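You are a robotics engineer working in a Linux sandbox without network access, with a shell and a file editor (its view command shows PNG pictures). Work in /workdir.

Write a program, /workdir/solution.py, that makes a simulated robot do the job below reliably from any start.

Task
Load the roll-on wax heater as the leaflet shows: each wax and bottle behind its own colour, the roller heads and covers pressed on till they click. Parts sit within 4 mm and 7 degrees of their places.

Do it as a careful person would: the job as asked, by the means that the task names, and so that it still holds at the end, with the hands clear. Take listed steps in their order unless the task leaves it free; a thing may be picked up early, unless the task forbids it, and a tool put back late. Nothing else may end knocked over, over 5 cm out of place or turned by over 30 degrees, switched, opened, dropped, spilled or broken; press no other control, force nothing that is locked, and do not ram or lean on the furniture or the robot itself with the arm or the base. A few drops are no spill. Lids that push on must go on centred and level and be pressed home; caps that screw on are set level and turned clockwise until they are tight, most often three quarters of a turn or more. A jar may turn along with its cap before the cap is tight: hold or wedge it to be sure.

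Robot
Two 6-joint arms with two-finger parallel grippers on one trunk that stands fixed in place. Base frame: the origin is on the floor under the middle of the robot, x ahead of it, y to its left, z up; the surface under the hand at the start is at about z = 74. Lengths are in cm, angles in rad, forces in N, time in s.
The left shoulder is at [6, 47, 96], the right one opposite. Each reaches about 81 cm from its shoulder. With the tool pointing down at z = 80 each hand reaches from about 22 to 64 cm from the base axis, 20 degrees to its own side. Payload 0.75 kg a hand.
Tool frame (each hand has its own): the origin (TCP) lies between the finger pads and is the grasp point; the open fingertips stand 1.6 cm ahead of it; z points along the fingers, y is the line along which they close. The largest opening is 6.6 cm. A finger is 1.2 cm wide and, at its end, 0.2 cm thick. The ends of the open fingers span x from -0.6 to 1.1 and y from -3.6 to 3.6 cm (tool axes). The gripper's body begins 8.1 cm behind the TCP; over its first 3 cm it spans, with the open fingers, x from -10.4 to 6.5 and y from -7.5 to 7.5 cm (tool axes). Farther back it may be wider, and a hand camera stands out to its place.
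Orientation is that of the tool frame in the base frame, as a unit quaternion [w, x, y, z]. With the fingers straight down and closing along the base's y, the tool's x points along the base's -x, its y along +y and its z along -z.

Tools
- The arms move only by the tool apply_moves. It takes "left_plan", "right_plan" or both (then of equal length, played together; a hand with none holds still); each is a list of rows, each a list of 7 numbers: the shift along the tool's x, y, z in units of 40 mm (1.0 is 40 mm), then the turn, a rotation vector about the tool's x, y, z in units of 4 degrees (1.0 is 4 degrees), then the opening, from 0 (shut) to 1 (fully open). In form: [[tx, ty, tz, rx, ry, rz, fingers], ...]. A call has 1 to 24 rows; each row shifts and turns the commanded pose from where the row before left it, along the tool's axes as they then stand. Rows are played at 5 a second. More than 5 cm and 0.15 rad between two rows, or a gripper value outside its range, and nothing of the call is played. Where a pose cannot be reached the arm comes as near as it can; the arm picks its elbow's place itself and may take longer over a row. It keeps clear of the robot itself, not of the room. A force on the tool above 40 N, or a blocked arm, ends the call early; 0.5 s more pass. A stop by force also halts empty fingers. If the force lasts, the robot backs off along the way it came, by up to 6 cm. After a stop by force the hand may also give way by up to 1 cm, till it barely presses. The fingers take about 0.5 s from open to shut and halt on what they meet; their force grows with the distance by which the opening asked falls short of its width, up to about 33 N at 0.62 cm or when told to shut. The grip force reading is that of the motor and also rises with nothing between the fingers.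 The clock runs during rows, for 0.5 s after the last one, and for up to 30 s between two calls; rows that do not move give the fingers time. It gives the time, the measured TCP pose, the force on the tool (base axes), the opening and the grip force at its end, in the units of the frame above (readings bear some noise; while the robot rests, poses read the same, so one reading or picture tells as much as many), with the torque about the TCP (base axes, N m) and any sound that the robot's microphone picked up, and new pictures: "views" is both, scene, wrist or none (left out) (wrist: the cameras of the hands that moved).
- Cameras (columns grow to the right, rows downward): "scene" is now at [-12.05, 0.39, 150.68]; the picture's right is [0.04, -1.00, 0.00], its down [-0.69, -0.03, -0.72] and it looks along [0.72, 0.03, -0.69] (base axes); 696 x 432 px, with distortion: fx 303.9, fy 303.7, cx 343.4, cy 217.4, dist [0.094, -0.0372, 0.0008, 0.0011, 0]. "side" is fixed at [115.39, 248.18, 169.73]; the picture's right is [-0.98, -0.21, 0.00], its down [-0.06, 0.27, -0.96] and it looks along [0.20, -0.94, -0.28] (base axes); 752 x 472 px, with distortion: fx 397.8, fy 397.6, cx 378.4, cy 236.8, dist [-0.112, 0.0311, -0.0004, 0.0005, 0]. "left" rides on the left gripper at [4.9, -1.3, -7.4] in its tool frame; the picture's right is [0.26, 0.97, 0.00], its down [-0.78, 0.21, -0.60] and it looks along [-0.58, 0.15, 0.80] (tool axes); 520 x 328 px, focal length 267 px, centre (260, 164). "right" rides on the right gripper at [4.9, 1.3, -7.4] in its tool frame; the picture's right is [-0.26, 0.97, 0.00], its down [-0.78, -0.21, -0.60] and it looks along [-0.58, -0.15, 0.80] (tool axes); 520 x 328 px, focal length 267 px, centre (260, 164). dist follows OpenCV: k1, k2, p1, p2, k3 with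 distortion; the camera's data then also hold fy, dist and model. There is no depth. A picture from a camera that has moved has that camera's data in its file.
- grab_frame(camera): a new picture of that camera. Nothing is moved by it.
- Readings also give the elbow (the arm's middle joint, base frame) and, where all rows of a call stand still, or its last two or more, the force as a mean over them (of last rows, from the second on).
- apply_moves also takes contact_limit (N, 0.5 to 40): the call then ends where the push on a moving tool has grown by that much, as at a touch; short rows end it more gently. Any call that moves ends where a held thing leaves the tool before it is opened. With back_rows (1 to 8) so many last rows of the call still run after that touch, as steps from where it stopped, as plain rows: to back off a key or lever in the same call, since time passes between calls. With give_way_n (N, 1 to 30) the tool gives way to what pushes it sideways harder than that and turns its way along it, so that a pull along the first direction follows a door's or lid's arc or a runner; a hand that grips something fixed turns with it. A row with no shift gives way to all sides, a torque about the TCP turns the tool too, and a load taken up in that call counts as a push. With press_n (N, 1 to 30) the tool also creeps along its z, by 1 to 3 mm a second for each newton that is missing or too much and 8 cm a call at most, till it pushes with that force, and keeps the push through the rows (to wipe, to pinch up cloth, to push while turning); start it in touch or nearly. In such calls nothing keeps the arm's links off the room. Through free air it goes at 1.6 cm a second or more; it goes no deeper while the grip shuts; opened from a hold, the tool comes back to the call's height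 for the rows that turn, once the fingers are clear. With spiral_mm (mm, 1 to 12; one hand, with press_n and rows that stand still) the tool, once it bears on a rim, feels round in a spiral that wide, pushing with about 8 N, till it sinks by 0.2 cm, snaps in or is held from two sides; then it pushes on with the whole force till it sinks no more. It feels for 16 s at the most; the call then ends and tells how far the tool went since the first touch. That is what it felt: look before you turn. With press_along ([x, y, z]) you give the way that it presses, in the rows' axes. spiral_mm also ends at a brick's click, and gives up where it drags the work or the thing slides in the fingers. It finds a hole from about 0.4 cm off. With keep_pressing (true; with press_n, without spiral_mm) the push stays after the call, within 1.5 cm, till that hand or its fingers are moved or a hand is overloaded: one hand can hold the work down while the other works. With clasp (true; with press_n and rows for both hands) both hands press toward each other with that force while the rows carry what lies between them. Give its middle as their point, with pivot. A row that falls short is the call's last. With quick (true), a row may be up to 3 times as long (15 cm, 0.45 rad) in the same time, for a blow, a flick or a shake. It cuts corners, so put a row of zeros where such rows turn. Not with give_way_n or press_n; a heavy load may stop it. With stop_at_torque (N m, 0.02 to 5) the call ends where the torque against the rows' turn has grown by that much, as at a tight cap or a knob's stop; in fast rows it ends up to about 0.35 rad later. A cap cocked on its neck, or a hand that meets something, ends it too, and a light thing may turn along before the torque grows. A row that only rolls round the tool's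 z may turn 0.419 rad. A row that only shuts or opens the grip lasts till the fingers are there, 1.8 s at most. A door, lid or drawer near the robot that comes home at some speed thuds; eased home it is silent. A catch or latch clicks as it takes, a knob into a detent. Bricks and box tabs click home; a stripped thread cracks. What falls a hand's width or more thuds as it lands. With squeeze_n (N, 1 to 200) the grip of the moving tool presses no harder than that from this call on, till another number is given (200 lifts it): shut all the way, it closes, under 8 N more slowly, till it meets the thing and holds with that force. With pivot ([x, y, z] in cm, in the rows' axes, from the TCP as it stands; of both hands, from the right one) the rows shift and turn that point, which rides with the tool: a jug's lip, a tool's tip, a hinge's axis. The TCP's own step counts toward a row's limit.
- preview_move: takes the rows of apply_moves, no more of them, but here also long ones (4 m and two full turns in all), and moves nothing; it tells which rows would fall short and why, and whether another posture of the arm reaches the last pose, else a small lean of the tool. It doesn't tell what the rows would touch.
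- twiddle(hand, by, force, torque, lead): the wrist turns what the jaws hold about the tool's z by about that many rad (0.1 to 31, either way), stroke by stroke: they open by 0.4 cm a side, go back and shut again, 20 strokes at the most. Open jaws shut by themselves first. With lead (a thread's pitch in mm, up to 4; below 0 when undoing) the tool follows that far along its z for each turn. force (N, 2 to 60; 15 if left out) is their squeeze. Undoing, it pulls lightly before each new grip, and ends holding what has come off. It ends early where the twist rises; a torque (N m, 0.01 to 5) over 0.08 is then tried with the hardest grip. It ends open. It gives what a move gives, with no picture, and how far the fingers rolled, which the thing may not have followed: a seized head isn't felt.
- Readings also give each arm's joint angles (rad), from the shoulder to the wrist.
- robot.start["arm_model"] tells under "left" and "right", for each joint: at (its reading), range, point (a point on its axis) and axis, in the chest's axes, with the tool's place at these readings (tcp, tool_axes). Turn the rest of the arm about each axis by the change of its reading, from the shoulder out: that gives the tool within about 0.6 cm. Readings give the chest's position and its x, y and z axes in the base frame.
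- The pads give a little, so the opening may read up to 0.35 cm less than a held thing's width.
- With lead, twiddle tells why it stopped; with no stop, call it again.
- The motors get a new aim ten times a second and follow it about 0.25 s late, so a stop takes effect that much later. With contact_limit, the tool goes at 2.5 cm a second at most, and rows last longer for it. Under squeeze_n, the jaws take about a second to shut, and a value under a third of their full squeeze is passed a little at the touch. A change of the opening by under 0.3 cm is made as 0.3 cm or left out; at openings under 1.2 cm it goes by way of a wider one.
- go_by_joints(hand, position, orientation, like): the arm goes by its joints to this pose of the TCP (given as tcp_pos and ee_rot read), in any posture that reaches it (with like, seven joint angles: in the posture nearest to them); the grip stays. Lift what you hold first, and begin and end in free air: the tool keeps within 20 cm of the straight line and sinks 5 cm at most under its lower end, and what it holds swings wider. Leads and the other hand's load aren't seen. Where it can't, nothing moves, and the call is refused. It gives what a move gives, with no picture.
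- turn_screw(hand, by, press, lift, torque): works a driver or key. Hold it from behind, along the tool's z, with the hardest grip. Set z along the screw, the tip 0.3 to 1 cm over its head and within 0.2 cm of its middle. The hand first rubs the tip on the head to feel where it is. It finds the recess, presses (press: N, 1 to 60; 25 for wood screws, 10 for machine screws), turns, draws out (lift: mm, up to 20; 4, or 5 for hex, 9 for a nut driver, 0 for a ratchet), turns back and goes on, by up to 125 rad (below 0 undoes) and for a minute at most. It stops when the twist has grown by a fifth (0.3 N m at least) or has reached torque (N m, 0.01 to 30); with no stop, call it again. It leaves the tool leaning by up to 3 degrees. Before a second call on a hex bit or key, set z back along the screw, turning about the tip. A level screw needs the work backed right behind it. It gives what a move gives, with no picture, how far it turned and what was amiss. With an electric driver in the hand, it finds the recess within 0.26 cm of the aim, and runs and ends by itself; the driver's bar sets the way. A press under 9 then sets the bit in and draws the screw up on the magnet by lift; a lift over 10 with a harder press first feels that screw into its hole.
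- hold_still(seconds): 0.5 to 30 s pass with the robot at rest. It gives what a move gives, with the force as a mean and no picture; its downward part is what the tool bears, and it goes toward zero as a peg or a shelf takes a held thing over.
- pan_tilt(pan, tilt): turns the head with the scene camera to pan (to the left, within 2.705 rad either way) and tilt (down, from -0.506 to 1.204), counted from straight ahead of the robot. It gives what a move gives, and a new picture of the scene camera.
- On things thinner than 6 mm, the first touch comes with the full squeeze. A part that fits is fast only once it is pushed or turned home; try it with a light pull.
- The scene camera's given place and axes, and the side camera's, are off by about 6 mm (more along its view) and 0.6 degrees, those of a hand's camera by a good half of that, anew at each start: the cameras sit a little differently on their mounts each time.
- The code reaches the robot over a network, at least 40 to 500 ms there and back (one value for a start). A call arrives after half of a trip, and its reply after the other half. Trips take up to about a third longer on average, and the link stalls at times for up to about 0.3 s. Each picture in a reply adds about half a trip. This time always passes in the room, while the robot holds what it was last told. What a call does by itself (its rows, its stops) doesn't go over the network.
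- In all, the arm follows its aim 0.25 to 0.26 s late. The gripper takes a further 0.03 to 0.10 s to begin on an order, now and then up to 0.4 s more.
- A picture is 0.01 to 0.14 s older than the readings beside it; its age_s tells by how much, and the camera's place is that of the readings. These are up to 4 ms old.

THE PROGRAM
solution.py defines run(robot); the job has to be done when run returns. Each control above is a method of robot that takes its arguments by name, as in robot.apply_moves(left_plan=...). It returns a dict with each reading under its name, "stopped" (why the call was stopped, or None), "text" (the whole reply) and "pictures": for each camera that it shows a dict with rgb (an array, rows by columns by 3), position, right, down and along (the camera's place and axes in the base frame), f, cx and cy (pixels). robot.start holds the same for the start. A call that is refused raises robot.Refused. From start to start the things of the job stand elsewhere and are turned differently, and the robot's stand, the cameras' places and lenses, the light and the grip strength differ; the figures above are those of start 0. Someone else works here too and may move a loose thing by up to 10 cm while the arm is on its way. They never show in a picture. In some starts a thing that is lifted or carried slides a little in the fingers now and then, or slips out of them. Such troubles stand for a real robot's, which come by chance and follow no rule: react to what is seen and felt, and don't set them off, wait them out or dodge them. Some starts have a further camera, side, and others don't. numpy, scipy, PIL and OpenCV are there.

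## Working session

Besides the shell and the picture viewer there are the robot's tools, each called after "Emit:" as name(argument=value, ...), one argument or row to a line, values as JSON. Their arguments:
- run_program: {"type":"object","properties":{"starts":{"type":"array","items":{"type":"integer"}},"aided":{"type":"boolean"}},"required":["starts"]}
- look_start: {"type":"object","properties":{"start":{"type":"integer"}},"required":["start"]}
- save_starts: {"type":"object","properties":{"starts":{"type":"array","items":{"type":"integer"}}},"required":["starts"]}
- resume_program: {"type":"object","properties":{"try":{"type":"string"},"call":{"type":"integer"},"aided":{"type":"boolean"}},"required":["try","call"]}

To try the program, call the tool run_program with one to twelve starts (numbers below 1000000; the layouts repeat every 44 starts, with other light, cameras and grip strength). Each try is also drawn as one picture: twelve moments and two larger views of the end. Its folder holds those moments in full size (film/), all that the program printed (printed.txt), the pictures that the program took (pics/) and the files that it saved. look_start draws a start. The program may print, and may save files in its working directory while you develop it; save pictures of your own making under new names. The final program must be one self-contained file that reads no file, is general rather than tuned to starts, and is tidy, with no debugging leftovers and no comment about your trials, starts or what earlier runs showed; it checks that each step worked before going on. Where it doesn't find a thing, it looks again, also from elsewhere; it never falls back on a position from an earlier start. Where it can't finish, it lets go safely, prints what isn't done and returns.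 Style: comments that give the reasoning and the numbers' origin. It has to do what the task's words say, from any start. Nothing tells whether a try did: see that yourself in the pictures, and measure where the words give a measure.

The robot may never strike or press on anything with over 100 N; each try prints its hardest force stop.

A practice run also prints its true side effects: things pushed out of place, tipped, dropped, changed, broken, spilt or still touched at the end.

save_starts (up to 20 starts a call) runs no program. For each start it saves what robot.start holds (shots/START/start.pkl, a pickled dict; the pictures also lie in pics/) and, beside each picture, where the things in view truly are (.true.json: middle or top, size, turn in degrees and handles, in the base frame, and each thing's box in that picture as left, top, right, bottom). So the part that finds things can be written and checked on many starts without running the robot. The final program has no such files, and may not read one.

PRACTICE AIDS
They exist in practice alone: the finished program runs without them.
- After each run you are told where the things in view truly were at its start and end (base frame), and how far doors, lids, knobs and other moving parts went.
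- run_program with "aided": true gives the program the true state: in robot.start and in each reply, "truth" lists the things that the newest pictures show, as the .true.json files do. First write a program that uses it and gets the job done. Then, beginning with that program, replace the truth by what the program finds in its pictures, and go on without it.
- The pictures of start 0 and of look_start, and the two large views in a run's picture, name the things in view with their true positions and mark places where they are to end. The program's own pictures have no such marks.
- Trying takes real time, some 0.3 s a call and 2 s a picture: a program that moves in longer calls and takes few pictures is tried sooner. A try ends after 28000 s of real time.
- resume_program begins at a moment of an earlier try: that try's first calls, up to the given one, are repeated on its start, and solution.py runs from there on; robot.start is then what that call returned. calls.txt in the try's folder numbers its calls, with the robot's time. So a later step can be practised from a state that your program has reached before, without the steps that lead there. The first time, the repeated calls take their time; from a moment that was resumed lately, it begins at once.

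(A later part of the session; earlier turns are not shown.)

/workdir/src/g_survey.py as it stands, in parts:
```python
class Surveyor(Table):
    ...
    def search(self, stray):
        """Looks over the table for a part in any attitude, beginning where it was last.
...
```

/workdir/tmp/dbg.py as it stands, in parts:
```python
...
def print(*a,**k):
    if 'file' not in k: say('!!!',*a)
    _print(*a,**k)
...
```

```bash
cd /workdir && cat > tmp/t76.py <<'E'
import re,glob,collections,numpy as np
rows=collections.defaultdict(list)
for f in sorted(glob.glob('/workdir/runs/0[23]*/debug.txt')):
    seat=None;sz=None
    for l in open(f):
        m=re.search(r'SEAT (\w+) (.*) t ',l)
        if m: seat=m[2]
        m=re.search(r'seize plan (\w+) \[(\S+) (\S+) (\S+)\] lean \d+ tool tilt (\d+)',l)
        if m: sz=(float(m[2]),int(m[5]))
        m=re.search(r' v[23] mid.*sup ([\d.]+).*chg r\[(.*)\] p\[(.*)\]',l)
        if m and sz:
            if float(m[1])>.5: rows[seat].append((*sz,float(m[3].split()[2]),f.split('/')[3]))
            sz=None
for s,R in rows.items():
    print(s)
    for lo,hi in ((0,3),(3,9),(9,15),(15,20),(20,24),(24,50)):
        z=[r[2] for r in R if lo<=r[1]<hi]
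        if z: print('  tilt',lo,hi,'n',len(z),'z mean %.2f sd %.2f min %.2f max %.2f'%(np.mean(z),np.std(z),min(z),max(z)))
print(sorted([r for r in rows['cartridge'] if r[1]>=9],key=lambda r:r[1]))
E
python3 tmp/t76.py
```

```text
cover
  tilt 0 3 n 63 z mean 0.11 sd 0.21 min -0.43 max 0.66
  tilt 3 9 n 11 z mean 0.42 sd 0.29 min -0.20 max 0.75
  tilt 9 15 n 3 z mean -0.06 sd 0.08 min -0.17 max 0.02
  tilt 15 20 n 37 z mean 0.07 sd 0.28 min -0.66 max 0.59
  tilt 20 24 n 1 z mean 0.41 sd 0.00 min 0.41 max 0.41
  tilt 24 50 n 4 z mean 0.08 sd 0.37 min -0.36 max 0.66
hand piece
  tilt 0 3 n 61 z mean -0.01 sd 0.25 min -0.71 max 0.56
  tilt 3 9 n 30 z mean 0.13 sd 0.60 min -2.37 max 0.78
  tilt 9 15 n 23 z mean 0.08 sd 0.46 min -0.94 max 0.78
  tilt 15 20 n 13 z mean 0.26 sd 0.49 min -1.14 max 0.87
  tilt 20 24 n 2 z mean 0.74 sd 0.01 min 0.74 max 0.75
  tilt 24 50 n 7 z mean 0.33 sd 0.58 min -0.85 max 0.82
cartridge
  tilt 0 3 n 44 z mean -0.10 sd 0.28 min -0.69 max 0.85
  tilt 3 9 n 12 z mean 0.47 sd 0.25 min 0.06 max 1.01
  tilt 9 15 n 9 z mean 0.61 sd 0.25 min 0.09 max 0.92
  tilt 15 20 n 25 z mean 0.21 sd 0.54 min -1.05 max 1.09
  tilt 20 24 n 5 z mean 0.94 sd 0.48 min 0.38 max 1.52
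  tilt 24 50 n 23 z mean -0.05 sd 0.56 min -1.20 max 1.01
roller head
  tilt 0 3 n 74 z mean -0.09 sd 0.24 min -0.68 max 0.36
  tilt 3 9 n 1 z mean -0.32 sd 0.00 min -0.32 max -0.32
  tilt 9 15 n 4 z mean -0.30 sd 0.18 min -0.50 max -0.02
  tilt 15 20 n 33 z mean -0.11 sd 0.33 min -0.72 max 0.55
  tilt 20 24 n 2 z mean -0.30 sd 0.53 min -0.83 max 0.23
  tilt 24 50 n 3 z mean 0.04 sd 0.12 min -0.07 max 0.20
bottle
  tilt 0 3 n 13 z mean 0.16 sd 0.23 min -0.33 max 0.53
  tilt 9 15 n 66 z mean 0.23 sd 0.32 min -1.27 max 0.78
  tilt 24 50 n 1 z mean 0.03 sd 0.00 min 0.03 max 0.03
[(41.66, 10, 0.29, '026_start10'), (65.05, 12, 0.78, '026_start9'), (67.58, 12, 0.74, '028_start25'), (65.16, 12, 0.78, '028_start27'), (67.57, 12, 0.55, '029_start25'), (64.81, 12, 0.63, '033_start35'), (65.26, 12, 0.92, '035_start3007'), (65.28, 12, 0.73, '035_start3403'), (64.77, 12, 0.09, '035_start39'), (68.22, 17, 0.44, '021_start2'), (65.05, 17, 0.9, '028_start26'), (65.05, 17, 0.8, '029_start26'), (64.98, 17, 0.94, '029_start32'), (68.21, 17, 0.86, '035_start3302'), (61.21, 18, -0.24, '021_start2'), (50.92, 18, 0.24, '021_start3'), (55.36, 18, 0.44, '028_start20'), (58.0, 18, -0.12, '028_start24'), (60.5, 18, -0.46, '028_start25'), (57.98, 18, -0.11, '028_start27'), (53.95, 18, 0.69, '028_start29'), (63.11, 18, 0.76, '028_start31'), (55.37, 18, 0.51, '029_start20'), (60.5, 18, -0.2, '029_start25'), (57.21, 18, 0.17, '029_start30'), (63.05, 18, 1.09, '029_start31'), (58.01, 18, 0.16, '029_start32'), (52.7, 18, -0.22, '033_start34'), (56.83, 18, 0.32, '033_start37'), (62.46, 18, -0.6, '033_start38'), (55.42, 18, 0.53, '035_start3100'), (62.04, 18, -0.35, '035_start3201'), (61.29, 18, -0.27, '035_start3302'), (62.98, 19, -1.05, '035_start82'), (69.99, 22, 0.38, '028_start31'), (69.99, 22, 1.52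, '029_start31'), (68.82, 22, 1.31, '029_start33'), (70.23, 22, 0.38, '033_start38'), (68.98, 22, 1.11, '035_start3201'), (57.54, 25, -0.67, '021_start4'), (57.75, 25, -1.2, '021_start6'), (62.78, 25, 0.24, '026_start10'), (41.94, 25, -0.73, '026_start8'), (58.02, 25, 0.25, '026_start9'), (56.38, 25, 0.01, '028_start21'), (55.71, 25, 0.22, '028_start22'), (58.07, 25, -0.1, '028_start23'), (58.09, 25, -0.84, '028_start26'), (58.01, 25, -0.0, '028_start28'), (57.16, 25, -0.01, '028_start30'), (58.01, 25, 0.11, '029_start23'), (58.04, 25, -0.16, '029_start26'), (62.05, 25, 0.23, '029_start33'), (58.0, 25, 0.12, '033_start1003'), (57.19, 25, 0.43, '033_start2010'), (58.02, 25, -0.21, '033_start35'), (55.52, 25, -0.2, '033_start36'), (58.08, 25, 0.9, '035_start3007'), (58.03, 25, 0.79, '035_start3403'), (58.01, 25, -0.76, '035_start39'), (57.95, 25, -0.67, '035_start83'), (70.38, 27, 1.01, '035_start82')]
```

```bash
cd /workdir; wc -l src/*; cat build.sh; ls tmp | head -150; ls runs | tail -20
```

```text
    74 src/a_geom.py
   167 src/b_parts.py
   146 src/b_shapes.py
   152 src/c_seek.py
   348 src/c_view.py
   227 src/d_arm.py
    64 src/e_eye.py
   156 src/f_table.py
   208 src/g_survey.py
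   111 src/h_dock.py
   282 src/h_take.py
   263 src/i_load.py
    81 src/j_job.py
  2279 total
#!/bin/bash
# usage: build.sh extra files...
cd /workdir; cat src/a_geom.py src/b_shapes.py src/b_parts.py src/c_view.py src/c_seek.py src/[d-j]_*.py "$@" > solution.py; python3 -m py_compile solution.py
a.jpg
a.png
b.png
both.sh
cal.py
dbg.py
det1.pkl
det14.pkl
dev.py
dry.py
dry_after.txt
dry_before.txt
e1.py
e2.py
e3.py
e4.py
fal.py
fing.py
fing2.py
fing3.py
fo.pkl
gt.py
gt1.pkl
gt2.pkl
kin.py
lib0.py
m.png
models.py
mont.py
o1
o2
ped0.pkl
ped1.pkl
plain_now.py
plat.py
rect.py
res.py
rp.py
show.py
solution_027.py
solution_033.py
spy.py
stiff.py
sub.py
sv0.pkl
sv1.pkl
t1.py
t10.py
t11.py
t12.py
t13.py
t14.py
t2.py
t20.py
t21.py
t22.py
t23.py
t3.py
t30.py
t31.py
t32.py
t33.py
t34.py
t35.py
t36.py
t37.py
t38.py
t4.py
t40.py
t41.py
t42.py
t43.py
t44.py
t45.py
t46.py
t47.py
t48.py
t49.py
t5.py
t50.py
t51.out
t51.py
t51_after.txt
t51_before.txt
t51c.py
t52.py
t53.py
t6.py
t60.py
t61.py
t62.py
t63.py
t64.py
t65.py
t66.py
t67.py
t7.py
t70.py
t71.py
t72.py
t73.py
t74.py
t75.py
t76.py
t8.py
t9.py
tw.pkl
v.sh
w.sh
x2.py
x3.py
x4.py
x5.py
x6.py
x7.py
x8.py
033_start34
033_start35
033_start36
033_start37
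033_start38
033_start39
034_start0
034_start11
034_start12
034_start14
034_start34
034_start39
035_start3007
035_start3100
035_start3201
035_start3302
035_start3403
035_start39
035_start82
035_start83
```

```bash
cd /workdir; cat src/a_geom.py src/b_shapes.py src/b_parts.py
```

```text
import copy
import itertools
import re
from collections import Counter
from contextlib import contextmanager, suppress
from functools import cached_property, lru_cache, partial

import cv2
import numpy as np
from scipy.spatial.transform import Rotation

# ---------------------------------------------------------------- geometry
# Lengths are cm and angles degrees unless a name or comment says otherwise.
EX, EY, EZ = np.eye(3)


def unit(v):
    return v / np.maximum(np.linalg.norm(v, axis=-1, keepdims=True), 1e-12)


def turn(axis, degrees):
    return Rotation.from_rotvec(np.radians(degrees) * unit(np.asarray(axis, float))).as_matrix()


def rotvec(R):
    return Rotation.from_matrix(R).as_rotvec()


def wrap(degrees, period=360.0):
    return (degrees + period / 2) % period - period / 2


class Pose:
    """A rigid placement: rotation matrix R and position p."""

    def __init__(self, p=(0, 0, 0), R=np.eye(3)):
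        self.p, self.R = np.array(p, float), np.array(R, float)

    def __mul__(self, other):
        return Pose(self.p + self.R @ other.p, self.R @ other.R)

    def inverse(self):
        return Pose(-self.R.T @ self.p, self.R.T)

    def carry(self, points):
        return np.asarray(points, float) @ self.R.T + self.p

    def shifted(self, shift):
        return Pose(self.p + shift, self.R)

    def moved(self, twist):
        """Turned about its own origin by twist[:3] (rad), shifted by twist[3:]; base axes."""
        return Pose(self.p + twist[3:], Rotation.from_rotvec(twist[:3]).as_matrix() @ self.R)

    def twist_from(self, other):
        return np.r_[rotvec(self.R @ other.R.T), self.p - other.p]

    @property
    def yaw(self):
        return np.degrees(np.arctan2(self.R[1, 0], self.R[0, 0]))

    @property
    def lean(self):
        return np.degrees(np.arccos(np.clip(self.R[2, 2], -1, 1)))


def standing(x, y, z, yaw):
    return Pose((x, y, z), turn(EZ, yaw))


def sigmas(lean, yaw, across, height):
    """Standard deviations of a twist from those of lean, yaw (degrees), place and height."""
    return np.r_[np.radians([lean, lean, yaw]), across, across, height]


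# ------------------------------------------------------------------ shapes
COLOURS = ("blue", "honey", "rose", "aloe", "purple", "pale", "dull", "lilac", "mauve")


class Shape:
    """What a thing shows to a camera: its edges, and the convex blocks that hide what is behind.

    The origin is the middle of the foot, x runs along the length and z is up. Each edge sample
    has a direction and a contrast: +1 where the side given by `side` is the brighter one, -1
    where it is the darker one, 0 where that depends on light and background."""

    def __init__(self, size, clear=False, hand=False, spacing=0.6, falls=((EX, 90), (EY, 90))):
        self.samples, self.blocks, self.rods, self.spots = [], [], [], []
        self.size, self.clear, self.hand, self.spacing = np.array(size, float), clear, hand, spacing
        self.round = size[0] == size[1]
        # The attitudes in which it can rest: standing, and turned over as `falls` tells.
        self.rests = [np.eye(3)] + [turn(*fall) for fall in falls]

    def line(self, a, b, side=(0, 0, 0), contrast=0, weight=1.0, margin=0.25):
        a, b = np.array(a, float), np.array(b, float)
        length = np.linalg.norm(b - a)
        count = max(1, int(round((length - 2 * margin) / self.spacing)))
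        for s in margin + (np.arange(count) + 0.5) / count * (length - 2 * margin):
            self.samples.append(np.r_[a + (b - a) * s / length, (b - a) / length, side, contrast, weight])

    def rectangle(self, size, z, at=(0, 0), **edge):
        corners = [np.array([at[0] + i * size[0] / 2, at[1] + j * size[1] / 2, z])
                   for i, j in ((-1, -1), (1, -1), (1, 1), (-1, 1))]
        for a, b in zip(corners, corners[1:] + corners[:1]):
            self.line(a, b, side=np.cross(EZ, unit(b - a)), **edge)

    def uprights(self, size, low, high, at=(0, 0), **edge):
        for i in (-1, 1):
            for j in (-1, 1):
                x, y = at[0] + i * size[0] / 2, at[1] + j * size[1] / 2
                self.line((x, y, low), (x, y, high), **edge)

    def circle(self, radius, z, at=(0, 0), side=None, contrast=0, weight=1.0):
        for a in np.linspace(0, 2 * np.pi, int(2 * np.pi * radius / self.spacing), endpoint=False):
            out = np.array([np.cos(a), np.sin(a), 0])
            self.samples.append(np.r_[(*at, z) + radius * out, np.cross(EZ, out), side or -out, contrast, weight])

    def block(self, size, low, high, at=(0, 0)):
        self.blocks.append((at[0], at[1], size[0] / 2, size[1] / 2, low, high, False))

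    def rod(self, a, b, radius):
        self.rods.append((np.array(a, float), np.array(b, float), radius))

    def cylinder(self, radius, low, high, at=(0, 0)):
        self.rod((*at, low), (*at, high), radius)
        self.blocks.append((at[0], at[1], radius, radius, low, high, True))

    def paint(self, colour, xs, ys, zs):
        """Marks a grid of points on the surface as having this colour."""
        self.spots += [(x, y, z, COLOURS.index(colour)) for x in xs for y in ys for z in zs]

    def box(self, size, low, high, at=(0, 0), **edge):
        self.block(size, low, high, at)
        self.rectangle(size, low, at, **edge)
        self.rectangle(size, high, at, **edge)
        self.uprights(size, low, high, at, **edge)

    def walls(self, outer, inner, low, high, at=(0, 0)):
        for s in (-1, 1):
            self.block(((outer[0] - inner[0]) / 2, outer[1]), low, high,
                       (at[0] + s * (outer[0] + inner[0]) / 4, at[1]))
            self.block((outer[0], (outer[1] - inner[1]) / 2), low, high,
                       (at[0], at[1] + s * (outer[1] + inner[1]) / 4))

    def include(self, other, at):
        self.samples += list(other.samples + np.r_[at, np.zeros(8)])
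        self.blocks += list(other.blocks + (at[0], at[1], 0, 0, at[2], at[2], 0))
        self.spots += list(other.spots + (*at, 0))
        self.rods += [(a + at, b + at, radius) for a, b, radius in other.rods]

    def finish(self):
        self.samples = np.array(self.samples, float).reshape(-1, 11)
        self.blocks = np.array(self.blocks, float).reshape(-1, 7)
        self.spots = np.array(self.spots, float).reshape(-1, 4)
        return self

    @cached_property
    def hull(self):
        """Points along the edges of the blocks, at most 1.5 cm apart."""
        points = []
        for x, y, half_x, half_y, low, high, is_round in self.blocks:
            half = np.array([half_x, half_y, (high - low) / 2])
            lattice = np.array(list(itertools.product(*(np.linspace(-1, 1, 2 + int(h / 0.75)) for h in half))))
            lattice = lattice[(np.abs(lattice) == 1).sum(1) >= 2]
            if is_round:
                lattice[:, :2] = unit(lattice[:, :2])
            points.append(lattice * half + (x, y, (low + high) / 2))
        return np.vstack(points)

    def resting(self, R, place):
        """The pose in this attitude with the middle over `place` and the lowest point level with it."""
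        x, y, _ = R[:, 2] * self.size[2] / 2
        return Pose(place - np.array([x, y, (self.hull @ R[2]).min()]), R)

    def distance(self, points):
        """From the nearest of these points (own axes) to the nearest block."""
        b = self.blocks
        flat = np.abs(points[:, None, :2] - b[:, :2])
        level = np.where(b[:, 6], np.maximum(np.linalg.norm(flat, axis=2) - b[:, 2], 0),
                         np.linalg.norm(np.maximum(flat - b[:, 2:4], 0), axis=2))
        height = np.maximum(np.maximum(b[:, 4] - points[:, 2:], points[:, 2:] - b[:, 5]), 0)
        return np.hypot(level, height).min()

    def edges(self, eye):
        """The edge samples, with the outlines of round parts as seen from `eye` (own axes)."""
        rows = [self.samples]
        for a, b, radius in self.rods:
            axis = unit(b - a)
            towards = eye - a - axis * (axis @ (eye - a))
            cos = min(radius / max(np.linalg.norm(towards), 1e-6), 1)
            steps = np.arange(0.4, np.linalg.norm(b - a) - 0.3, self.spacing)[:, None]
            for s in (-1, 1):
                out = cos * unit(towards) + s * np.sqrt(1 - cos ** 2) * np.cross(axis, unit(towards))
                rows.append(np.c_[a + radius * out + steps * axis,
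                                  np.tile(np.r_[axis, -out, 0, 1], (len(steps), 1))])
        return np.vstack(rows)

    def hides(self, eye, points):
        """Which points lie behind a block as seen from `eye` (all in own axes).

        The blocks count 0.3 mm smaller, so that a point on a near edge is not hidden by them."""
        hidden = np.zeros(len(points), bool)
        if not len(self.blocks) or not len(points):
            return hidden
        b = self.blocks
        ray = points - eye
        ray = np.where(np.abs(ray) < 1e-9, 1e-9, ray)[:, None]
        low = np.c_[b[:, :2] - b[:, 2:4], b[:, 4]] + 0.03
        high = np.c_[b[:, :2] + b[:, 2:4], b[:, 5]] - 0.03
        t0, t1 = (low - eye) / ray, (high - eye) / ray
        enter, leave = np.minimum(t0, t1).max(2), np.maximum(t0, t1).min(2)
        for k in np.flatnonzero(b[:, 6]):
            d, o = ray[:, 0, :2], eye[:2] - b[k, :2]
            a, mid = (d * d).sum(1), -d @ o
            square = mid ** 2 - a * (o @ o - (b[k, 2] - 0.03) ** 2)
            root = np.sqrt(np.maximum(square, 0))
            enter[:, k] = np.maximum(enter[:, k], (mid - root) / a)
            leave[:, k] = np.where(square > 0, np.minimum(leave[:, k], (mid + root) / a), -1)
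        return ((enter < leave) & (enter < 1) & (leave > 0)).any(1)



# ------------------------------------------------------------------- parts
# All sizes were measured by fitting these models to close pictures from the hand cameras.
TABLE, TRAY = 74.0, 74.4
AREA = np.array([[19, -58, 70], [76, 60, 80]])
WAXES = ("honey", "rose", "aloe")
PLATE, RIM, FLOOR = 1.35, 3.35, 0.55
SOCKETS = {"honey": (-8.0, 0.76), "rose": (0.0, 0.76), "aloe": (8.0, 0.76)}
RINGS = {"blue": (-14.6, 0.76), "purple": (14.6, 0.76)}


def dock_shape(load=()):
    """The dock, as one with the shapes that stand on it at the given places."""
    s = Shape((34.5, 9.8, RIM))
    for shape, foot in load:
        if not shape.clear:
            s.include(shape, foot)
    s.block((34.2, 9.5), 0, PLATE - 0.1)
    s.rectangle((34.4, 9.7), PLATE - 0.1, contrast=1, weight=0.3, margin=0.8)
    outer, inner, chamfer = (7.57, 4.92), (6.56, 3.97), (6.96, 4.25)
    for colour, at in SOCKETS.items():
        s.walls(outer, inner, PLATE, RIM - 0.25, at)
        s.walls(outer, chamfer, PLATE, RIM, at)
        s.rectangle(outer, PLATE, at, contrast=-1)
        s.rectangle(outer, RIM, at, weight=0.7)
        s.uprights(outer, PLATE, RIM, at, weight=0.7)
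        s.rectangle(inner, PLATE, at, contrast=1)
        s.rectangle(chamfer, RIM, at, weight=0.3)
        s.rectangle((6.57, 2.18), PLATE, (at[0], -3.2), margin=0.4)
        s.paint(colour, at[0] + np.linspace(-2.8, 2.8, 5), (-4.0, -2.4), [PLATE])
    for colour, at in RINGS.items():
        s.cylinder(2.03, PLATE, RIM, at)
        s.circle(2.03, PLATE, at, contrast=-1)
        s.circle(2.03, RIM, at, weight=0.7)
        s.rectangle((3.56, 2.18), PLATE, (at[0], -3.2), margin=0.4)
        s.paint(colour, at[0] + np.array([-1.4, -1.2, 1.2, 1.4]), (-3.8, -2.6), [PLATE])
    return s.finish()


def piece_shape():
    s = Shape((6.4, 3.8, 8.5), falls=((EX, 90), (EY, 90), (EX, 180)))
    s.box((6.4, 3.8), 0, 7.8)
    s.walls((5.8, 3.16), (5.1, 2.5), 7.7, 8.2)
    s.walls((5.8, 3.16), (5.5, 2.86), 7.7, 8.5)
    for size, z, weight in (((5.8, 3.16), 7.8, 0.7), ((5.8, 3.16), 8.5, 0.7), ((5.1, 2.5), 7.8, 0.7), ((5.1, 2.5), 8.2, 0.4)):
        s.rectangle(size, z, weight=weight)
    s.uprights((5.8, 3.16), 7.8, 8.5, weight=0.7)
    # The window is an oval.
    oval = [(0, 4.0), (0.63, 4.27), (0.89, 4.9), (0.89, 5.9), (0.63, 6.53), (0, 6.8)]
    for y, k, (a, b) in itertools.product((-1.9, 1.9), (-1, 1), itertools.pairwise(oval)):
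        s.line((k * a[0], y, a[1]), (k * b[0], y, b[1]), side=(k * (b[1] - a[1]), 0, a[0] - b[0]), contrast=1, margin=0)
    s.paint("mauve", (-2.4, 2.4), (-1.9, 1.9), (2.6, 4.8, 7))
    s.paint("purple", (-3.2, 3.2), (-1, 1), (2.6, 4.8, 7))
    s.paint("purple", (-1.2, 0, 1.2), (-0.5, 0.5), [7.8])
    return s.finish()


def cartridge_shape(colour):
    s = Shape((5.0, 2.4, 10.6))
    s.box((5.0, 2.4), 0, 9.8)
    s.box((4.2, 1.56), 9.8, 10.42, weight=0.5)
    s.rectangle((4.09, 1.24), 10.6, weight=0.5)
    s.block((4.09, 1.24), 10.42, 10.6)
    for y in (-1.2, 1.2):
        for k, z in ((-1, 2.6), (1, 7.45)):
            s.line((k * 2.03, y, 2.6), (k * 2.03, y, 7.45), side=(-k, 0, 0), contrast=1)
            s.line((-2.03, y, z), (2.03, y, z), side=(0, 0, -k), contrast=1)
    s.paint(colour, (-1.8, 0, 1.8), (-1.2, 1.2), (0.7, 8, 9.3))
    s.paint(colour, (-2.5, 2.5), (-0.6, 0.6), (1, 5, 9))
    s.paint(colour, (-1.5, 0, 1.5), [0], [10.6])
    return s.finish()


def head_shape():
    s = Shape((5.0, 2.4, 2.8), falls=((EX, 111), (EY, 90), (EX, 175)))
    s.box((5.0, 2.4), 0, 1.38)
    s.rectangle((4.25, 1.62), 0, contrast=-1)
    s.rod((-2.2, 0, 2.14), (2.2, 0, 2.14), 0.66)
    s.block((4.6, 0.9), 1.38, 2.6)
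    for x in (-2.5, 2.5):
        s.block((0.25, 1.38), 1.38, 2.68, (x * 0.95, 0))
        s.line((x, -0.69, 2.68), (x, 0.69, 2.68))
        for y in (-0.69, 0.69):
            s.line((x, y, 1.38), (x, y, 2.68))
    s.paint("pale", (-1.8, 0, 1.8), (-1.2, 1.2), [0.7])
    s.paint("pale", (-1.8, 0, 1.8), [0], [2.7])
    s.paint("dull", (-3.4, 3.4), (-0.8, 0.8), [0.6])
    s.paint("dull", (-1.2, 1.2), (-2.2, 2.2), [0])
    return s.finish()


def cover_shape():
    s = Shape((6.4, 3.8, 5.85), clear=True)
    s.box((6.4, 3.8), 0, 5.85)
    s.paint("lilac", (-2.4, 0, 2.4), (-1.2, 1.2), [5.85])
    s.paint("lilac", (-2.4, 2.4), (-1.9, 1.9), (1, 4))
    s.paint("lilac", (-3.2, 3.2), [0], (1, 4))
    return s.finish()


def bottle_shape(colour):
    s = Shape((3.2, 3.2, 9.45), falls=((EX, 90),))
    s.cylinder(1.62, 0, 6.6)
    s.block((2, 2), 6.6, 7.5)
    s.cylinder(1.15, 7.5, 9.4)
    for z in (7.5, 9.4):
        s.circle(1.15, z)
    for z, side in ((1.35, 1), (1.95, -1)):
        s.circle(1.62, z, side=(0, 0, side), contrast=1)
    s.circle(1.52, 0.05, weight=0.5)
    s.paint(colour, (-1.62, 1.62), [0], (2.5, 4, 6))
    s.paint(colour, [0], (-1.62, 1.62), (2.5, 4, 6))
    s.paint("pale", (-0.5, 0.5), (-0.5, 0.5), [9.4])
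    return s.finish()


def finger_corners(width, side, z):
    """The section of a finger at the tool's z: it is a wedge that widens toward the hand."""
    back = 1.7 - z
    return [(x, side * (width / 2 + y), z)
            for x in (-0.3 - 0.3 * back, 0.95 + 0.25 * back) for y in (0, 0.2 + 0.42 * back)]


def fingertip(R, width=0):
    """The lowest corner of the fingertips, from the TCP of a tool that is turned like this."""
    return min((R @ corner for side in (-1, 1) for corner in finger_corners(width, side, 1.7)), key=lambda c: c[2])


def block_shape(size):
    s = Shape(size)
    s.block(size[:2], 0, size[2])
    return s.finish()


def plinth_shape():
    """The front of the robot's own plinth, and the pedestals of the arms, whose axes are at x = 0."""
    s = Shape((22, 130, 29))
    s.block((8, 130), 0, 9.3, (7, 0))
    for y in (-47, 47):
        s.cylinder(7, 9.3, 29, (0, y))
    return s.finish()


@lru_cache
def gripper_shape(width):
    """The hand as blocks: fingers in steps, their rail, the brackets across it, the motor."""
    s = Shape((21, 15, -20), hand=True)
    for side in (-1, 1):
        for high, low in itertools.pairwise((1.7, 0.6, -0.6, -1.8, -3.2, -5, -8.1)):
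            corners = np.array(finger_corners(width, side, max((low + high) / 2 - 0.2, -5.5)))[:, :2]
            s.block(np.ptp(corners, axis=0), low, high, corners.mean(0))
    s.block((6.4, 15), -11.1, -8.1)
    s.block((16.9, 5.4), -12.5, -8.1, (-1.95, 0))
    s.block((7.5, 7.5), -20, -11.1)
    return s.finish()


def finger_outline():
    """The edges of the open fingers as their own camera sees them against a lighter ground."""
    s = Shape((0, 0, 0), spacing=0.25)
    for k in (-1, 1):
        near, far = (0.84, k * 3.3, 1.62), (-0.17, k * 3.3, 1.58)
        s.line(near, far, side=(0, k, 0), contrast=-1, margin=0.1)
        s.line(far, (-1.89, k * 3.74, -3.5), side=(0, k, 0), contrast=-1, margin=0.1)
        s.line(near, (1.99, k * 5.66, -3.95), side=(-1, 0, 0), contrast=-1, margin=0.1)
    return s.finish()
```

```bash
cd /workdir; sed -n 167,400p src/b_parts.py; cat src/c_view.py
```

```text
    return s.finish()

# ------------------------------------------------------------------ vision
# Middle and half width of the hues (degrees) of the first five COLOURS, measured on the parts.
HUES = ((205, 22), (42, 17), (335, 22), (105, 30), (270, 24))


class View:
    """One picture. `frame` is the tool (or head camera) it was taken from; a fit corrects it."""

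    def __init__(self, picture, frame, spread):
        self.rgb = picture["rgb"]
        self.image = self.rgb.astype(np.float32)
        self.height, self.width = self.rgb.shape[:2]
        self.focal = np.array([picture["f"], picture.get("fy", picture["f"])])
        # The given centre counts from the picture's corner, an array's index from a pixel's middle.
        self.centre = np.array([picture["cx"], picture["cy"]]) - 0.5
        self.dist = np.array(picture.get("dist", np.zeros(5)), float)
        axes = Rotation.from_matrix(np.array([picture[k] for k in ("right", "down", "along")]).T)
        self.read = frame
        self.mount = frame.inverse() * Pose(picture["position"], axes.as_matrix())
        self.frame = self.prior = frame
        self.spread, self.reductions = spread, {}
        self.free = np.ones((self.height, self.width), bool)

    @property
    def camera(self):
        return self.frame * self.mount

    @property
    def inner(self):
        """The free pixels without the picture's border, which stands for all that lies outside."""
        return np.pad(self.free[1:-1, 1:-1], 1)

    def reduced(self, distance):
        """This view with pixels of about 1.5 mm at that distance, if its own are much finer."""
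        k = int(np.clip(round(0.15 * self.focal[0] / distance), 1, 3))
        if k not in self.reductions:
            small = copy.copy(self)
            small.__dict__.pop("edge_maps", None), small.__dict__.pop("colour_maps", None)
            small.height, small.width = self.height // k, self.width // k
            small.image = cv2.resize(self.image[:small.height * k, :small.width * k],
                                     (small.width, small.height), interpolation=cv2.INTER_AREA)
            small.free = self.free[k // 2::k, k // 2::k][:small.height, :small.width]
            small.focal, small.centre = self.focal / k, (self.centre + 0.5) / k - 0.5
            self.reductions[k] = small
        self.reductions[k].frame = self.frame
        return self.reductions[k]

    def project(self, points):
        """Pixels and depths of points in the base frame."""
        local = self.camera.inverse().carry(points)
        xy = local[..., :2] / np.maximum(local[..., 2:], 0.1)
        if self.dist.any():
            k1, k2, p1, p2, k3 = self.dist[:5]
            x, y = xy[..., 0], xy[..., 1]
            r2 = np.minimum(x * x + y * y, 2.5)
            scale = 1 + r2 * (k1 + r2 * (k2 + r2 * k3))
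            xy = np.stack([x * scale + 2 * p1 * x * y + p2 * (r2 + 2 * x * x),
                           y * scale + p1 * (r2 + 2 * y * y) + 2 * p2 * x * y], -1)
        return xy * self.focal + self.centre, local[..., 2]

    def slopes(self, points):
        """How the pixels change with the points: one 2 x 3 matrix each."""
        pixels, _ = self.project(points)
        return np.stack([self.project(points + 0.01 * e)[0] - pixels for e in np.eye(3)], -1) / 0.01

    def ground(self, pixels, z):
        """Where the rays of these pixels meet the level z."""
        flat = (np.asarray(pixels, float).reshape(-1, 1, 2) - self.centre) / self.focal
        xy = cv2.undistortPoints(flat, np.eye(3), self.dist).reshape(-1, 2)
        camera = self.camera
        rays = np.c_[xy, np.ones(len(xy))] @ camera.R.T
        return camera.p + rays * ((z - camera.p[2]) / rays[:, 2:])

    def sees(self, pixels, depth, margin=3):
        """Which projected points are inside the picture and clear of the hand's own fingers."""
        x, y = np.round(pixels[..., 0]).astype(int), np.round(pixels[..., 1]).astype(int)
        inside = (depth > 2) & (x >= margin) & (y >= margin) \
            & (x < self.width - margin) & (y < self.height - margin)
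        return inside & self.free[np.clip(y, 0, self.height - 1), np.clip(x, 0, self.width - 1)]

    def patch(self, points):
        """The pixels within the outline of these points."""
        mask = np.zeros((self.height, self.width), np.uint8)
        pixels = np.clip(self.project(points)[0], -5000, 5000).round().astype(np.int32)
        return cv2.fillConvexPoly(mask, cv2.convexHull(pixels), 1)

    @cached_property
    def edge_maps(self):
        """For each of 16 directions, how much like an edge across it each pixel's surroundings are."""
        smooth = cv2.GaussianBlur(self.image, (0, 0), 0.9)
        gx, gy = (cv2.Sobel(smooth, cv2.CV_32F, dx, 1 - dx) / 8 for dx in (1, 0))
        xx, yy, xy = (cv2.GaussianBlur(m.mean(2), (0, 0), 0.7) for m in (gx * gx, gy * gy, gx * gy))
        strength = np.hypot(xx - yy, 2 * xy)
        angle = 0.5 * np.arctan2(2 * xy, xx - yy)
        # Strong and faint edges count alike from 3 grey levels a pixel on; only ridges count.
        ridge = strength / np.maximum(cv2.dilate(strength, np.ones((3, 3), np.uint8)), 1e-3)
        edge = strength / (strength + 3.0 ** 2) * ridge ** 2
        maps = []
        for k in range(16):
            match = edge * np.cos(angle - k * np.pi / 16) ** 24
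            match = cv2.GaussianBlur(cv2.dilate(match, np.ones((3, 3), np.uint8)), (0, 0), 1.2)
            # Print and clutter have edges everywhere, which is no evidence of this one.
            maps.append(match - 0.7 * cv2.blur(match, (25, 25)))
        return np.array(maps) * self.inner

    @cached_property
    def colour_maps(self):
        """For each of COLOURS, how much like it each pixel is (0 to 1)."""
        smooth = cv2.GaussianBlur(self.image, (0, 0), 0.7)
        glare = smooth.max(2) > 248
        # The table and the fingers are grey and fill most of a picture: they give the colour cast.
        plain = smooth[::4, ::4].reshape(-1, 3) + 1
        plain = plain[(np.ptp(plain, axis=1) < 0.3 * plain.max(1)) & (plain.max(1) > 40) & (plain.max(1) < 235)]
        if len(plain):
            smooth = smooth / np.median(plain / plain.mean(1, keepdims=True), 0).astype(np.float32)
        hue, saturation, value = cv2.split(cv2.cvtColor(smooth, cv2.COLOR_RGB2HSV))
        vivid = np.clip((saturation - 0.12) / 0.12, 0, 1) * np.clip((saturation * value - 10) / 10, 0, 1)
        # Glare clips the strongest channel, which shifts a hue by up to 20 degrees.
        maps = [vivid * np.maximum(np.clip(inside / 8 + 0.5, 0, 1), 0.7 * glare * (inside > -20))
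                for inside in (width - np.abs(wrap(hue - middle)) for middle, width in HUES)]
        # Pale is brighter than the table, or than the ground around it where that is a dark tray.
        around = cv2.medianBlur(np.clip(value, 0, 255).astype(np.uint8), 41)
        level = np.clip(around, 50, max(np.median(value), 50))
        pale = (1 - vivid) * np.clip((value / level - 1.05) / 0.35, 0, 1)
        maps += [pale, 1 - pale]
        # The clear covers only tint what is behind them: green falls 2 to 15 % short of red and blue.
        red, green, blue = cv2.split(smooth)
        tint = ((red + blue) / 2 - green) / (value + 10)
        lilac = np.clip(np.minimum(tint - 0.01, 0.2 - tint) / 0.025, 0, 1) * (blue > green)
        # Where they mirror a lamp they are white instead.
        maps.append(np.maximum(lilac, 0.7 * pale))
        # The broad face of a hand piece is purple, but washed out like that where it is turned up.
        maps.append(np.maximum(maps[COLOURS.index("purple")], 0.8 * np.maximum(lilac, pale)))
        return np.array(maps, np.float32) * self.inner

    def sample(self, pixels, image=None):
        """Interpolated values at an array of pixels."""
        image = self.image if image is None else image
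        flat = pixels.reshape(len(pixels), -1, 2).astype(np.float32)
        values = cv2.remap(image, flat[..., 0], flat[..., 1], cv2.INTER_CUBIC,
                           borderMode=cv2.BORDER_REPLICATE)
        return values.reshape(pixels.shape[:-1] + image.shape[2:])


class Body:
    """A shape with its present best pose, and how far that may be off (None: taken as it is)."""

    def __init__(self, shape, pose, spread=None):
        self.shape, self.pose, self.prior, self.spread = shape, pose, pose, spread
        self.astray = False

    @property
    def middle(self):
        return self.pose.carry((0, 0, self.shape.size[2] / 2))

    @property
    def corners(self):
        return self.pose.carry(self.shape.size * list(itertools.product((-0.5, 0.5), (-0.5, 0.5), (0, 1))))


def gap(movers, obstacles, enough=5.0):
    """The least distance between two sets of bodies, or `enough` if it is more."""
    for a, b in itertools.product(movers, obstacles):
        reach = (np.linalg.norm(a.shape.size) + np.linalg.norm(b.shape.size)) / 2
        if np.linalg.norm(a.middle - b.middle) < reach + enough:
            enough = min(enough, *(x.shape.distance((x.pose.inverse() * y.pose).carry(y.shape.hull))
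                                   for x, y in ((a, b), (b, a))))
    return enough


def in_sight(eye, points, owner, bodies):
    """Which points of `owner` no body hides. Clear plastic hides only its own far edges."""
    keep = np.ones(len(points), bool)
    for body in bodies:
        back = body.pose.inverse()
        # A hand hides nothing from its own camera beyond what that picture's mask covers.
        if (body is owner or not body.shape.clear) and not (body.shape.hand and np.linalg.norm(back.carry(eye)) < 11):
            keep[keep] = ~body.shape.hides(back.carry(eye), back.carry(points[keep]))
    return keep


class Trace:
    """The edges of one body that one view can see, and the picture's steps across them."""
    STEP = 0.5

    def __init__(self, view, body, bodies):
        self.view, self.body = view, body
        eye = view.camera.p
        rows = body.shape.edges(body.pose.inverse().carry(eye))
        points = body.pose.carry(rows[:, :3])
        keep = view.sees(*view.project(points))
        self.index = np.flatnonzero(keep)
        rows, points = rows[keep], points[keep]
        keep = in_sight(eye, points, body, bodies)
        rows, points, self.index = rows[keep], points[keep], self.index[keep]
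        slopes = view.slopes(points)
        along = np.einsum("nij,nj->ni", slopes, rows[:, 3:6] @ body.pose.R.T)
        side = np.einsum("nij,nj->ni", slopes, rows[:, 6:9] @ body.pose.R.T)
        self.local = rows[:, :3]
        self.pixels = view.project(points)[0]
        self.length = np.linalg.norm(along, axis=1) * body.shape.spacing
        self.along = unit(along)
        self.normal = self.along[:, ::-1] * (1, -1)
        self.contrast = rows[:, 9] * np.sign((side * self.normal).sum(1))
        # A sample that is foreshortened to a few pixels tells less than a long one.
        self.weight = rows[:, 10] * np.clip(self.length / 6, 0, 1)

    def __len__(self):
        return len(self.local)

    def search(self, reach):
        """Finds the steps of colour within `reach` pixels of each sample, to a part of a pixel."""
        offsets = np.arange(-reach - 1.5, reach + 1.51, self.STEP)
        taps = np.linspace(-0.5, 0.5, 5)[:, None] * np.clip(self.length, 3, 12)[:, None, None]
        grid = self.pixels[:, None, None] + taps[:, :, None] * self.along[:, None, None] \
            + offsets[:, None] * self.normal[:, None, None]
        profile = self.view.sample(grid).mean(1)
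        change = (profile[:, 3:] + profile[:, 2:-1] - profile[:, 1:-2] - profile[:, :-3]) / 2
        bright = change.mean(2)
        strength = np.sqrt((change ** 2).mean(2))
        left, mid, right = strength[:, :-2], strength[:, 1:-1], strength[:, 2:]
        peak = (mid > left) & (mid >= right) & (bright[:, 1:-1] * self.contrast[:, None] >= 0)
        between = 0.5 * (left - right) / np.minimum(left - 2 * mid + right, -1e-6)
        self.found = (offsets[2:-3] + self.STEP / 2) + self.STEP * np.clip(between, -0.5, 0.5)
        # Grain gives steps of some 3 grey levels; beside a strong step, a weak one is its halo.
        nearby = cv2.dilate(mid, np.ones((1, 11), np.uint8))
        self.belief = peak * mid ** 2 / (mid ** 2 + 7.0 ** 2) * (mid / np.maximum(nearby, 1e-3)) ** 2

    def misfit(self, blur):
        """For each sample: how far the likeliest step lies from the model's edge, and its worth."""
        points = self.body.pose.carry(self.local)
        at = ((self.view.project(points)[0] - self.pixels) * self.normal).sum(1)
        miss = self.found - at[:, None]
        odds = self.belief * np.exp(-0.5 * (miss / blur) ** 2)
        total = odds.sum(1)
        return points, (odds * miss).sum(1) / np.maximum(total, 1e-9), total / (total + 0.15)


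def fit(views, bodies, screens=(), blurs=(3, 2, 1.3, 0.8)):
    """Moves the views and the free bodies till the model's edges lie on the pictures' steps.

    Gauss-Newton on all twists at once, each held to its prior by its spread. `blurs` is how many
    pixels a step may lie off in each round; `screens` only hide.
    Leaves on each body `shown`, the amount of its visible edges, and `support`, the share found."""
    free = [b for b in bodies if b.spread is not None]
    slot = {id(x): slice(6 * k, 6 * k + 6) for k, x in enumerate(list(views) + free)}
    stiffness = np.concatenate([1 / x.spread ** 2 for x in list(views) + free])
    traces = []

    def add(view, body, points, slopes, miss, weight):
        J = np.zeros((len(miss), len(stiffness)))
        J[:, slot[id(view)]] = -np.c_[np.cross(points - view.frame.p, slopes), slopes]
        if body.spread is not None:
            J[:, slot[id(body)]] = np.c_[np.cross(points - body.pose.p, slopes), slopes]
        return J.T @ (J * weight[:, None]), J.T @ (weight * miss)

    for blur in blurs:
        traces = [t for t in (Trace(v, b, [*bodies, *screens]) for v in views for b in bodies) if len(t)]
        for t in traces:
            t.search(2.5 * blur + 1)
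        for _ in range(4):
            A = np.diag(stiffness)
            b = -stiffness * np.concatenate([v.frame.twist_from(v.prior) for v in views]
                                            + [x.pose.twist_from(x.prior) for x in free])
            terms = []
            for t in traces:
                points, miss, worth = t.misfit(blur)
                slopes = np.einsum("ni,nij->nj", t.normal, t.view.slopes(points))
                # Neighbouring samples err together, so each counts as if it were 1.5 blurs off.
                terms.append(add(t.view, t.body, points, slopes, miss, worth * t.weight / (1.5 * blur) ** 2))
            for dA, db in terms:
                A, b = A + dA, b + db
            step = np.linalg.solve(A, b)
            for v in views:
                v.frame = v.frame.moved(step[slot[id(v)]])
            for x in free:
                x.pose = x.pose.moved(step[slot[id(x)]])
    for body in bodies:
        mine = [t for t in traces if t.body is body]
        body.shown = sum(t.weight.sum() for t in mine)
        body.support = sum((t.misfit(0.7)[2] * t.weight).sum() for t in mine) / max(body.shown, 1e-9)


def merit(body):
    """A third of a fitted body's edge samples meet some step of the picture by chance."""
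    return (body.support - 0.35) * body.shown


def look_up(view, maps, rows, shifts):
    """The weighted mean of the maps at points (rows: point, map's number, weight), for each shift."""
    rows = rows[::1 + len(rows) // 200]
    pixels = view.project((rows[:, :3] + shifts[:, None]).astype(np.float32))[0]
    x = np.clip(pixels[..., 0] + 0.5, 0, view.width - 1).astype(int)
    y = np.clip(pixels[..., 1] + 0.5, 0, view.height - 1).astype(int)
    return maps[rows[:, 3].astype(int), y, x] @ rows[:, 4] / max(rows[:, 4].sum(), 3)


def scan(view, movers, bodies, shifts, least=0.0):
    """How well the picture shows the movers at each of these shifts: (edges, colours), 0 to 1.

    A sample that a shift takes out of sight counts as not found. Edges are looked up only where
    the colours reach the share `least` of their best, which saves most of the work."""
    eye = view.camera.p
    edges, colours = [], []
    for body in movers:
        t = Trace(view, body, bodies)
        direction = np.round(np.arctan2(t.normal[:, 1], t.normal[:, 0]) * 16 / np.pi).astype(int) % 16
        edges.append(np.c_[body.pose.carry(t.local), direction, t.weight])
        points = body.pose.carry(body.shape.spots[:, :3])
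        keep = view.sees(*view.project(points)) & in_sight(eye, points, body, bodies)
        colours.append(np.c_[points, body.shape.spots[:, 3], np.ones(len(points))][keep])
    colours = look_up(view, view.colour_maps, np.vstack(colours), shifts)
    likely, scores = colours >= least * colours.max(), np.zeros(len(shifts))
    scores[likely] = look_up(view, view.edge_maps, np.vstack(edges), shifts[likely])
    return scores, colours


def grid(u, v, reach, step):
    """Shifts along the directions u and v, on a disc."""
    ticks = np.arange(-int(reach / step), int(reach / step) + 1) * step
    a, b = (m.ravel() for m in np.meshgrid(ticks, ticks))
    keep = np.hypot(a, b) <= reach
    return a[keep, None] * u + b[keep, None] * v


def lock(view, bodies, screens=(), reach=2.0, rolls=(0, -2.5, 2.5, -5, 5), tries=2):
    """Corrects a view whose place is some cm and degrees off, against bodies taken as they are.

    `screens` only hide. Gives the share of the bodies' visible edges that the picture shows."""
    start, camera = view.frame, view.camera
    fixed = [Body(b.shape, b.pose) for b in bodies]
    distance = min(np.linalg.norm(b.middle - camera.p) for b in bodies)
    guesses = []
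    for roll in rolls:
        view.frame = Pose(camera.p, turn(camera.R[:, 2], roll) @ camera.R) * view.mount.inverse()
        small = view.reduced(distance)
        shifts = grid(camera.R[:, 0], camera.R[:, 1], reach, 1.5 * distance / small.focal[0])
        edges, colours = scan(small, fixed, fixed + list(screens), shifts)
        best = np.argmax(edges + 0.5 * colours)
        guesses.append((edges[best] + 0.5 * colours[best], view.frame.shifted(-shifts[best])))
    results = []
    for _, view.frame in [(0, start), *sorted(guesses, key=lambda g: -g[0])[:tries]]:
        fit([view], fixed, screens, (3.5, 2.5, 1.6, 1.0))
        found = sum(b.support * b.shown for b in fixed)
        results.append((sum(map(merit, fixed)), found / max(sum(b.shown for b in fixed), 5), view.frame))
    _, support, view.frame = max(results, key=lambda r: r[0])
    return support
```

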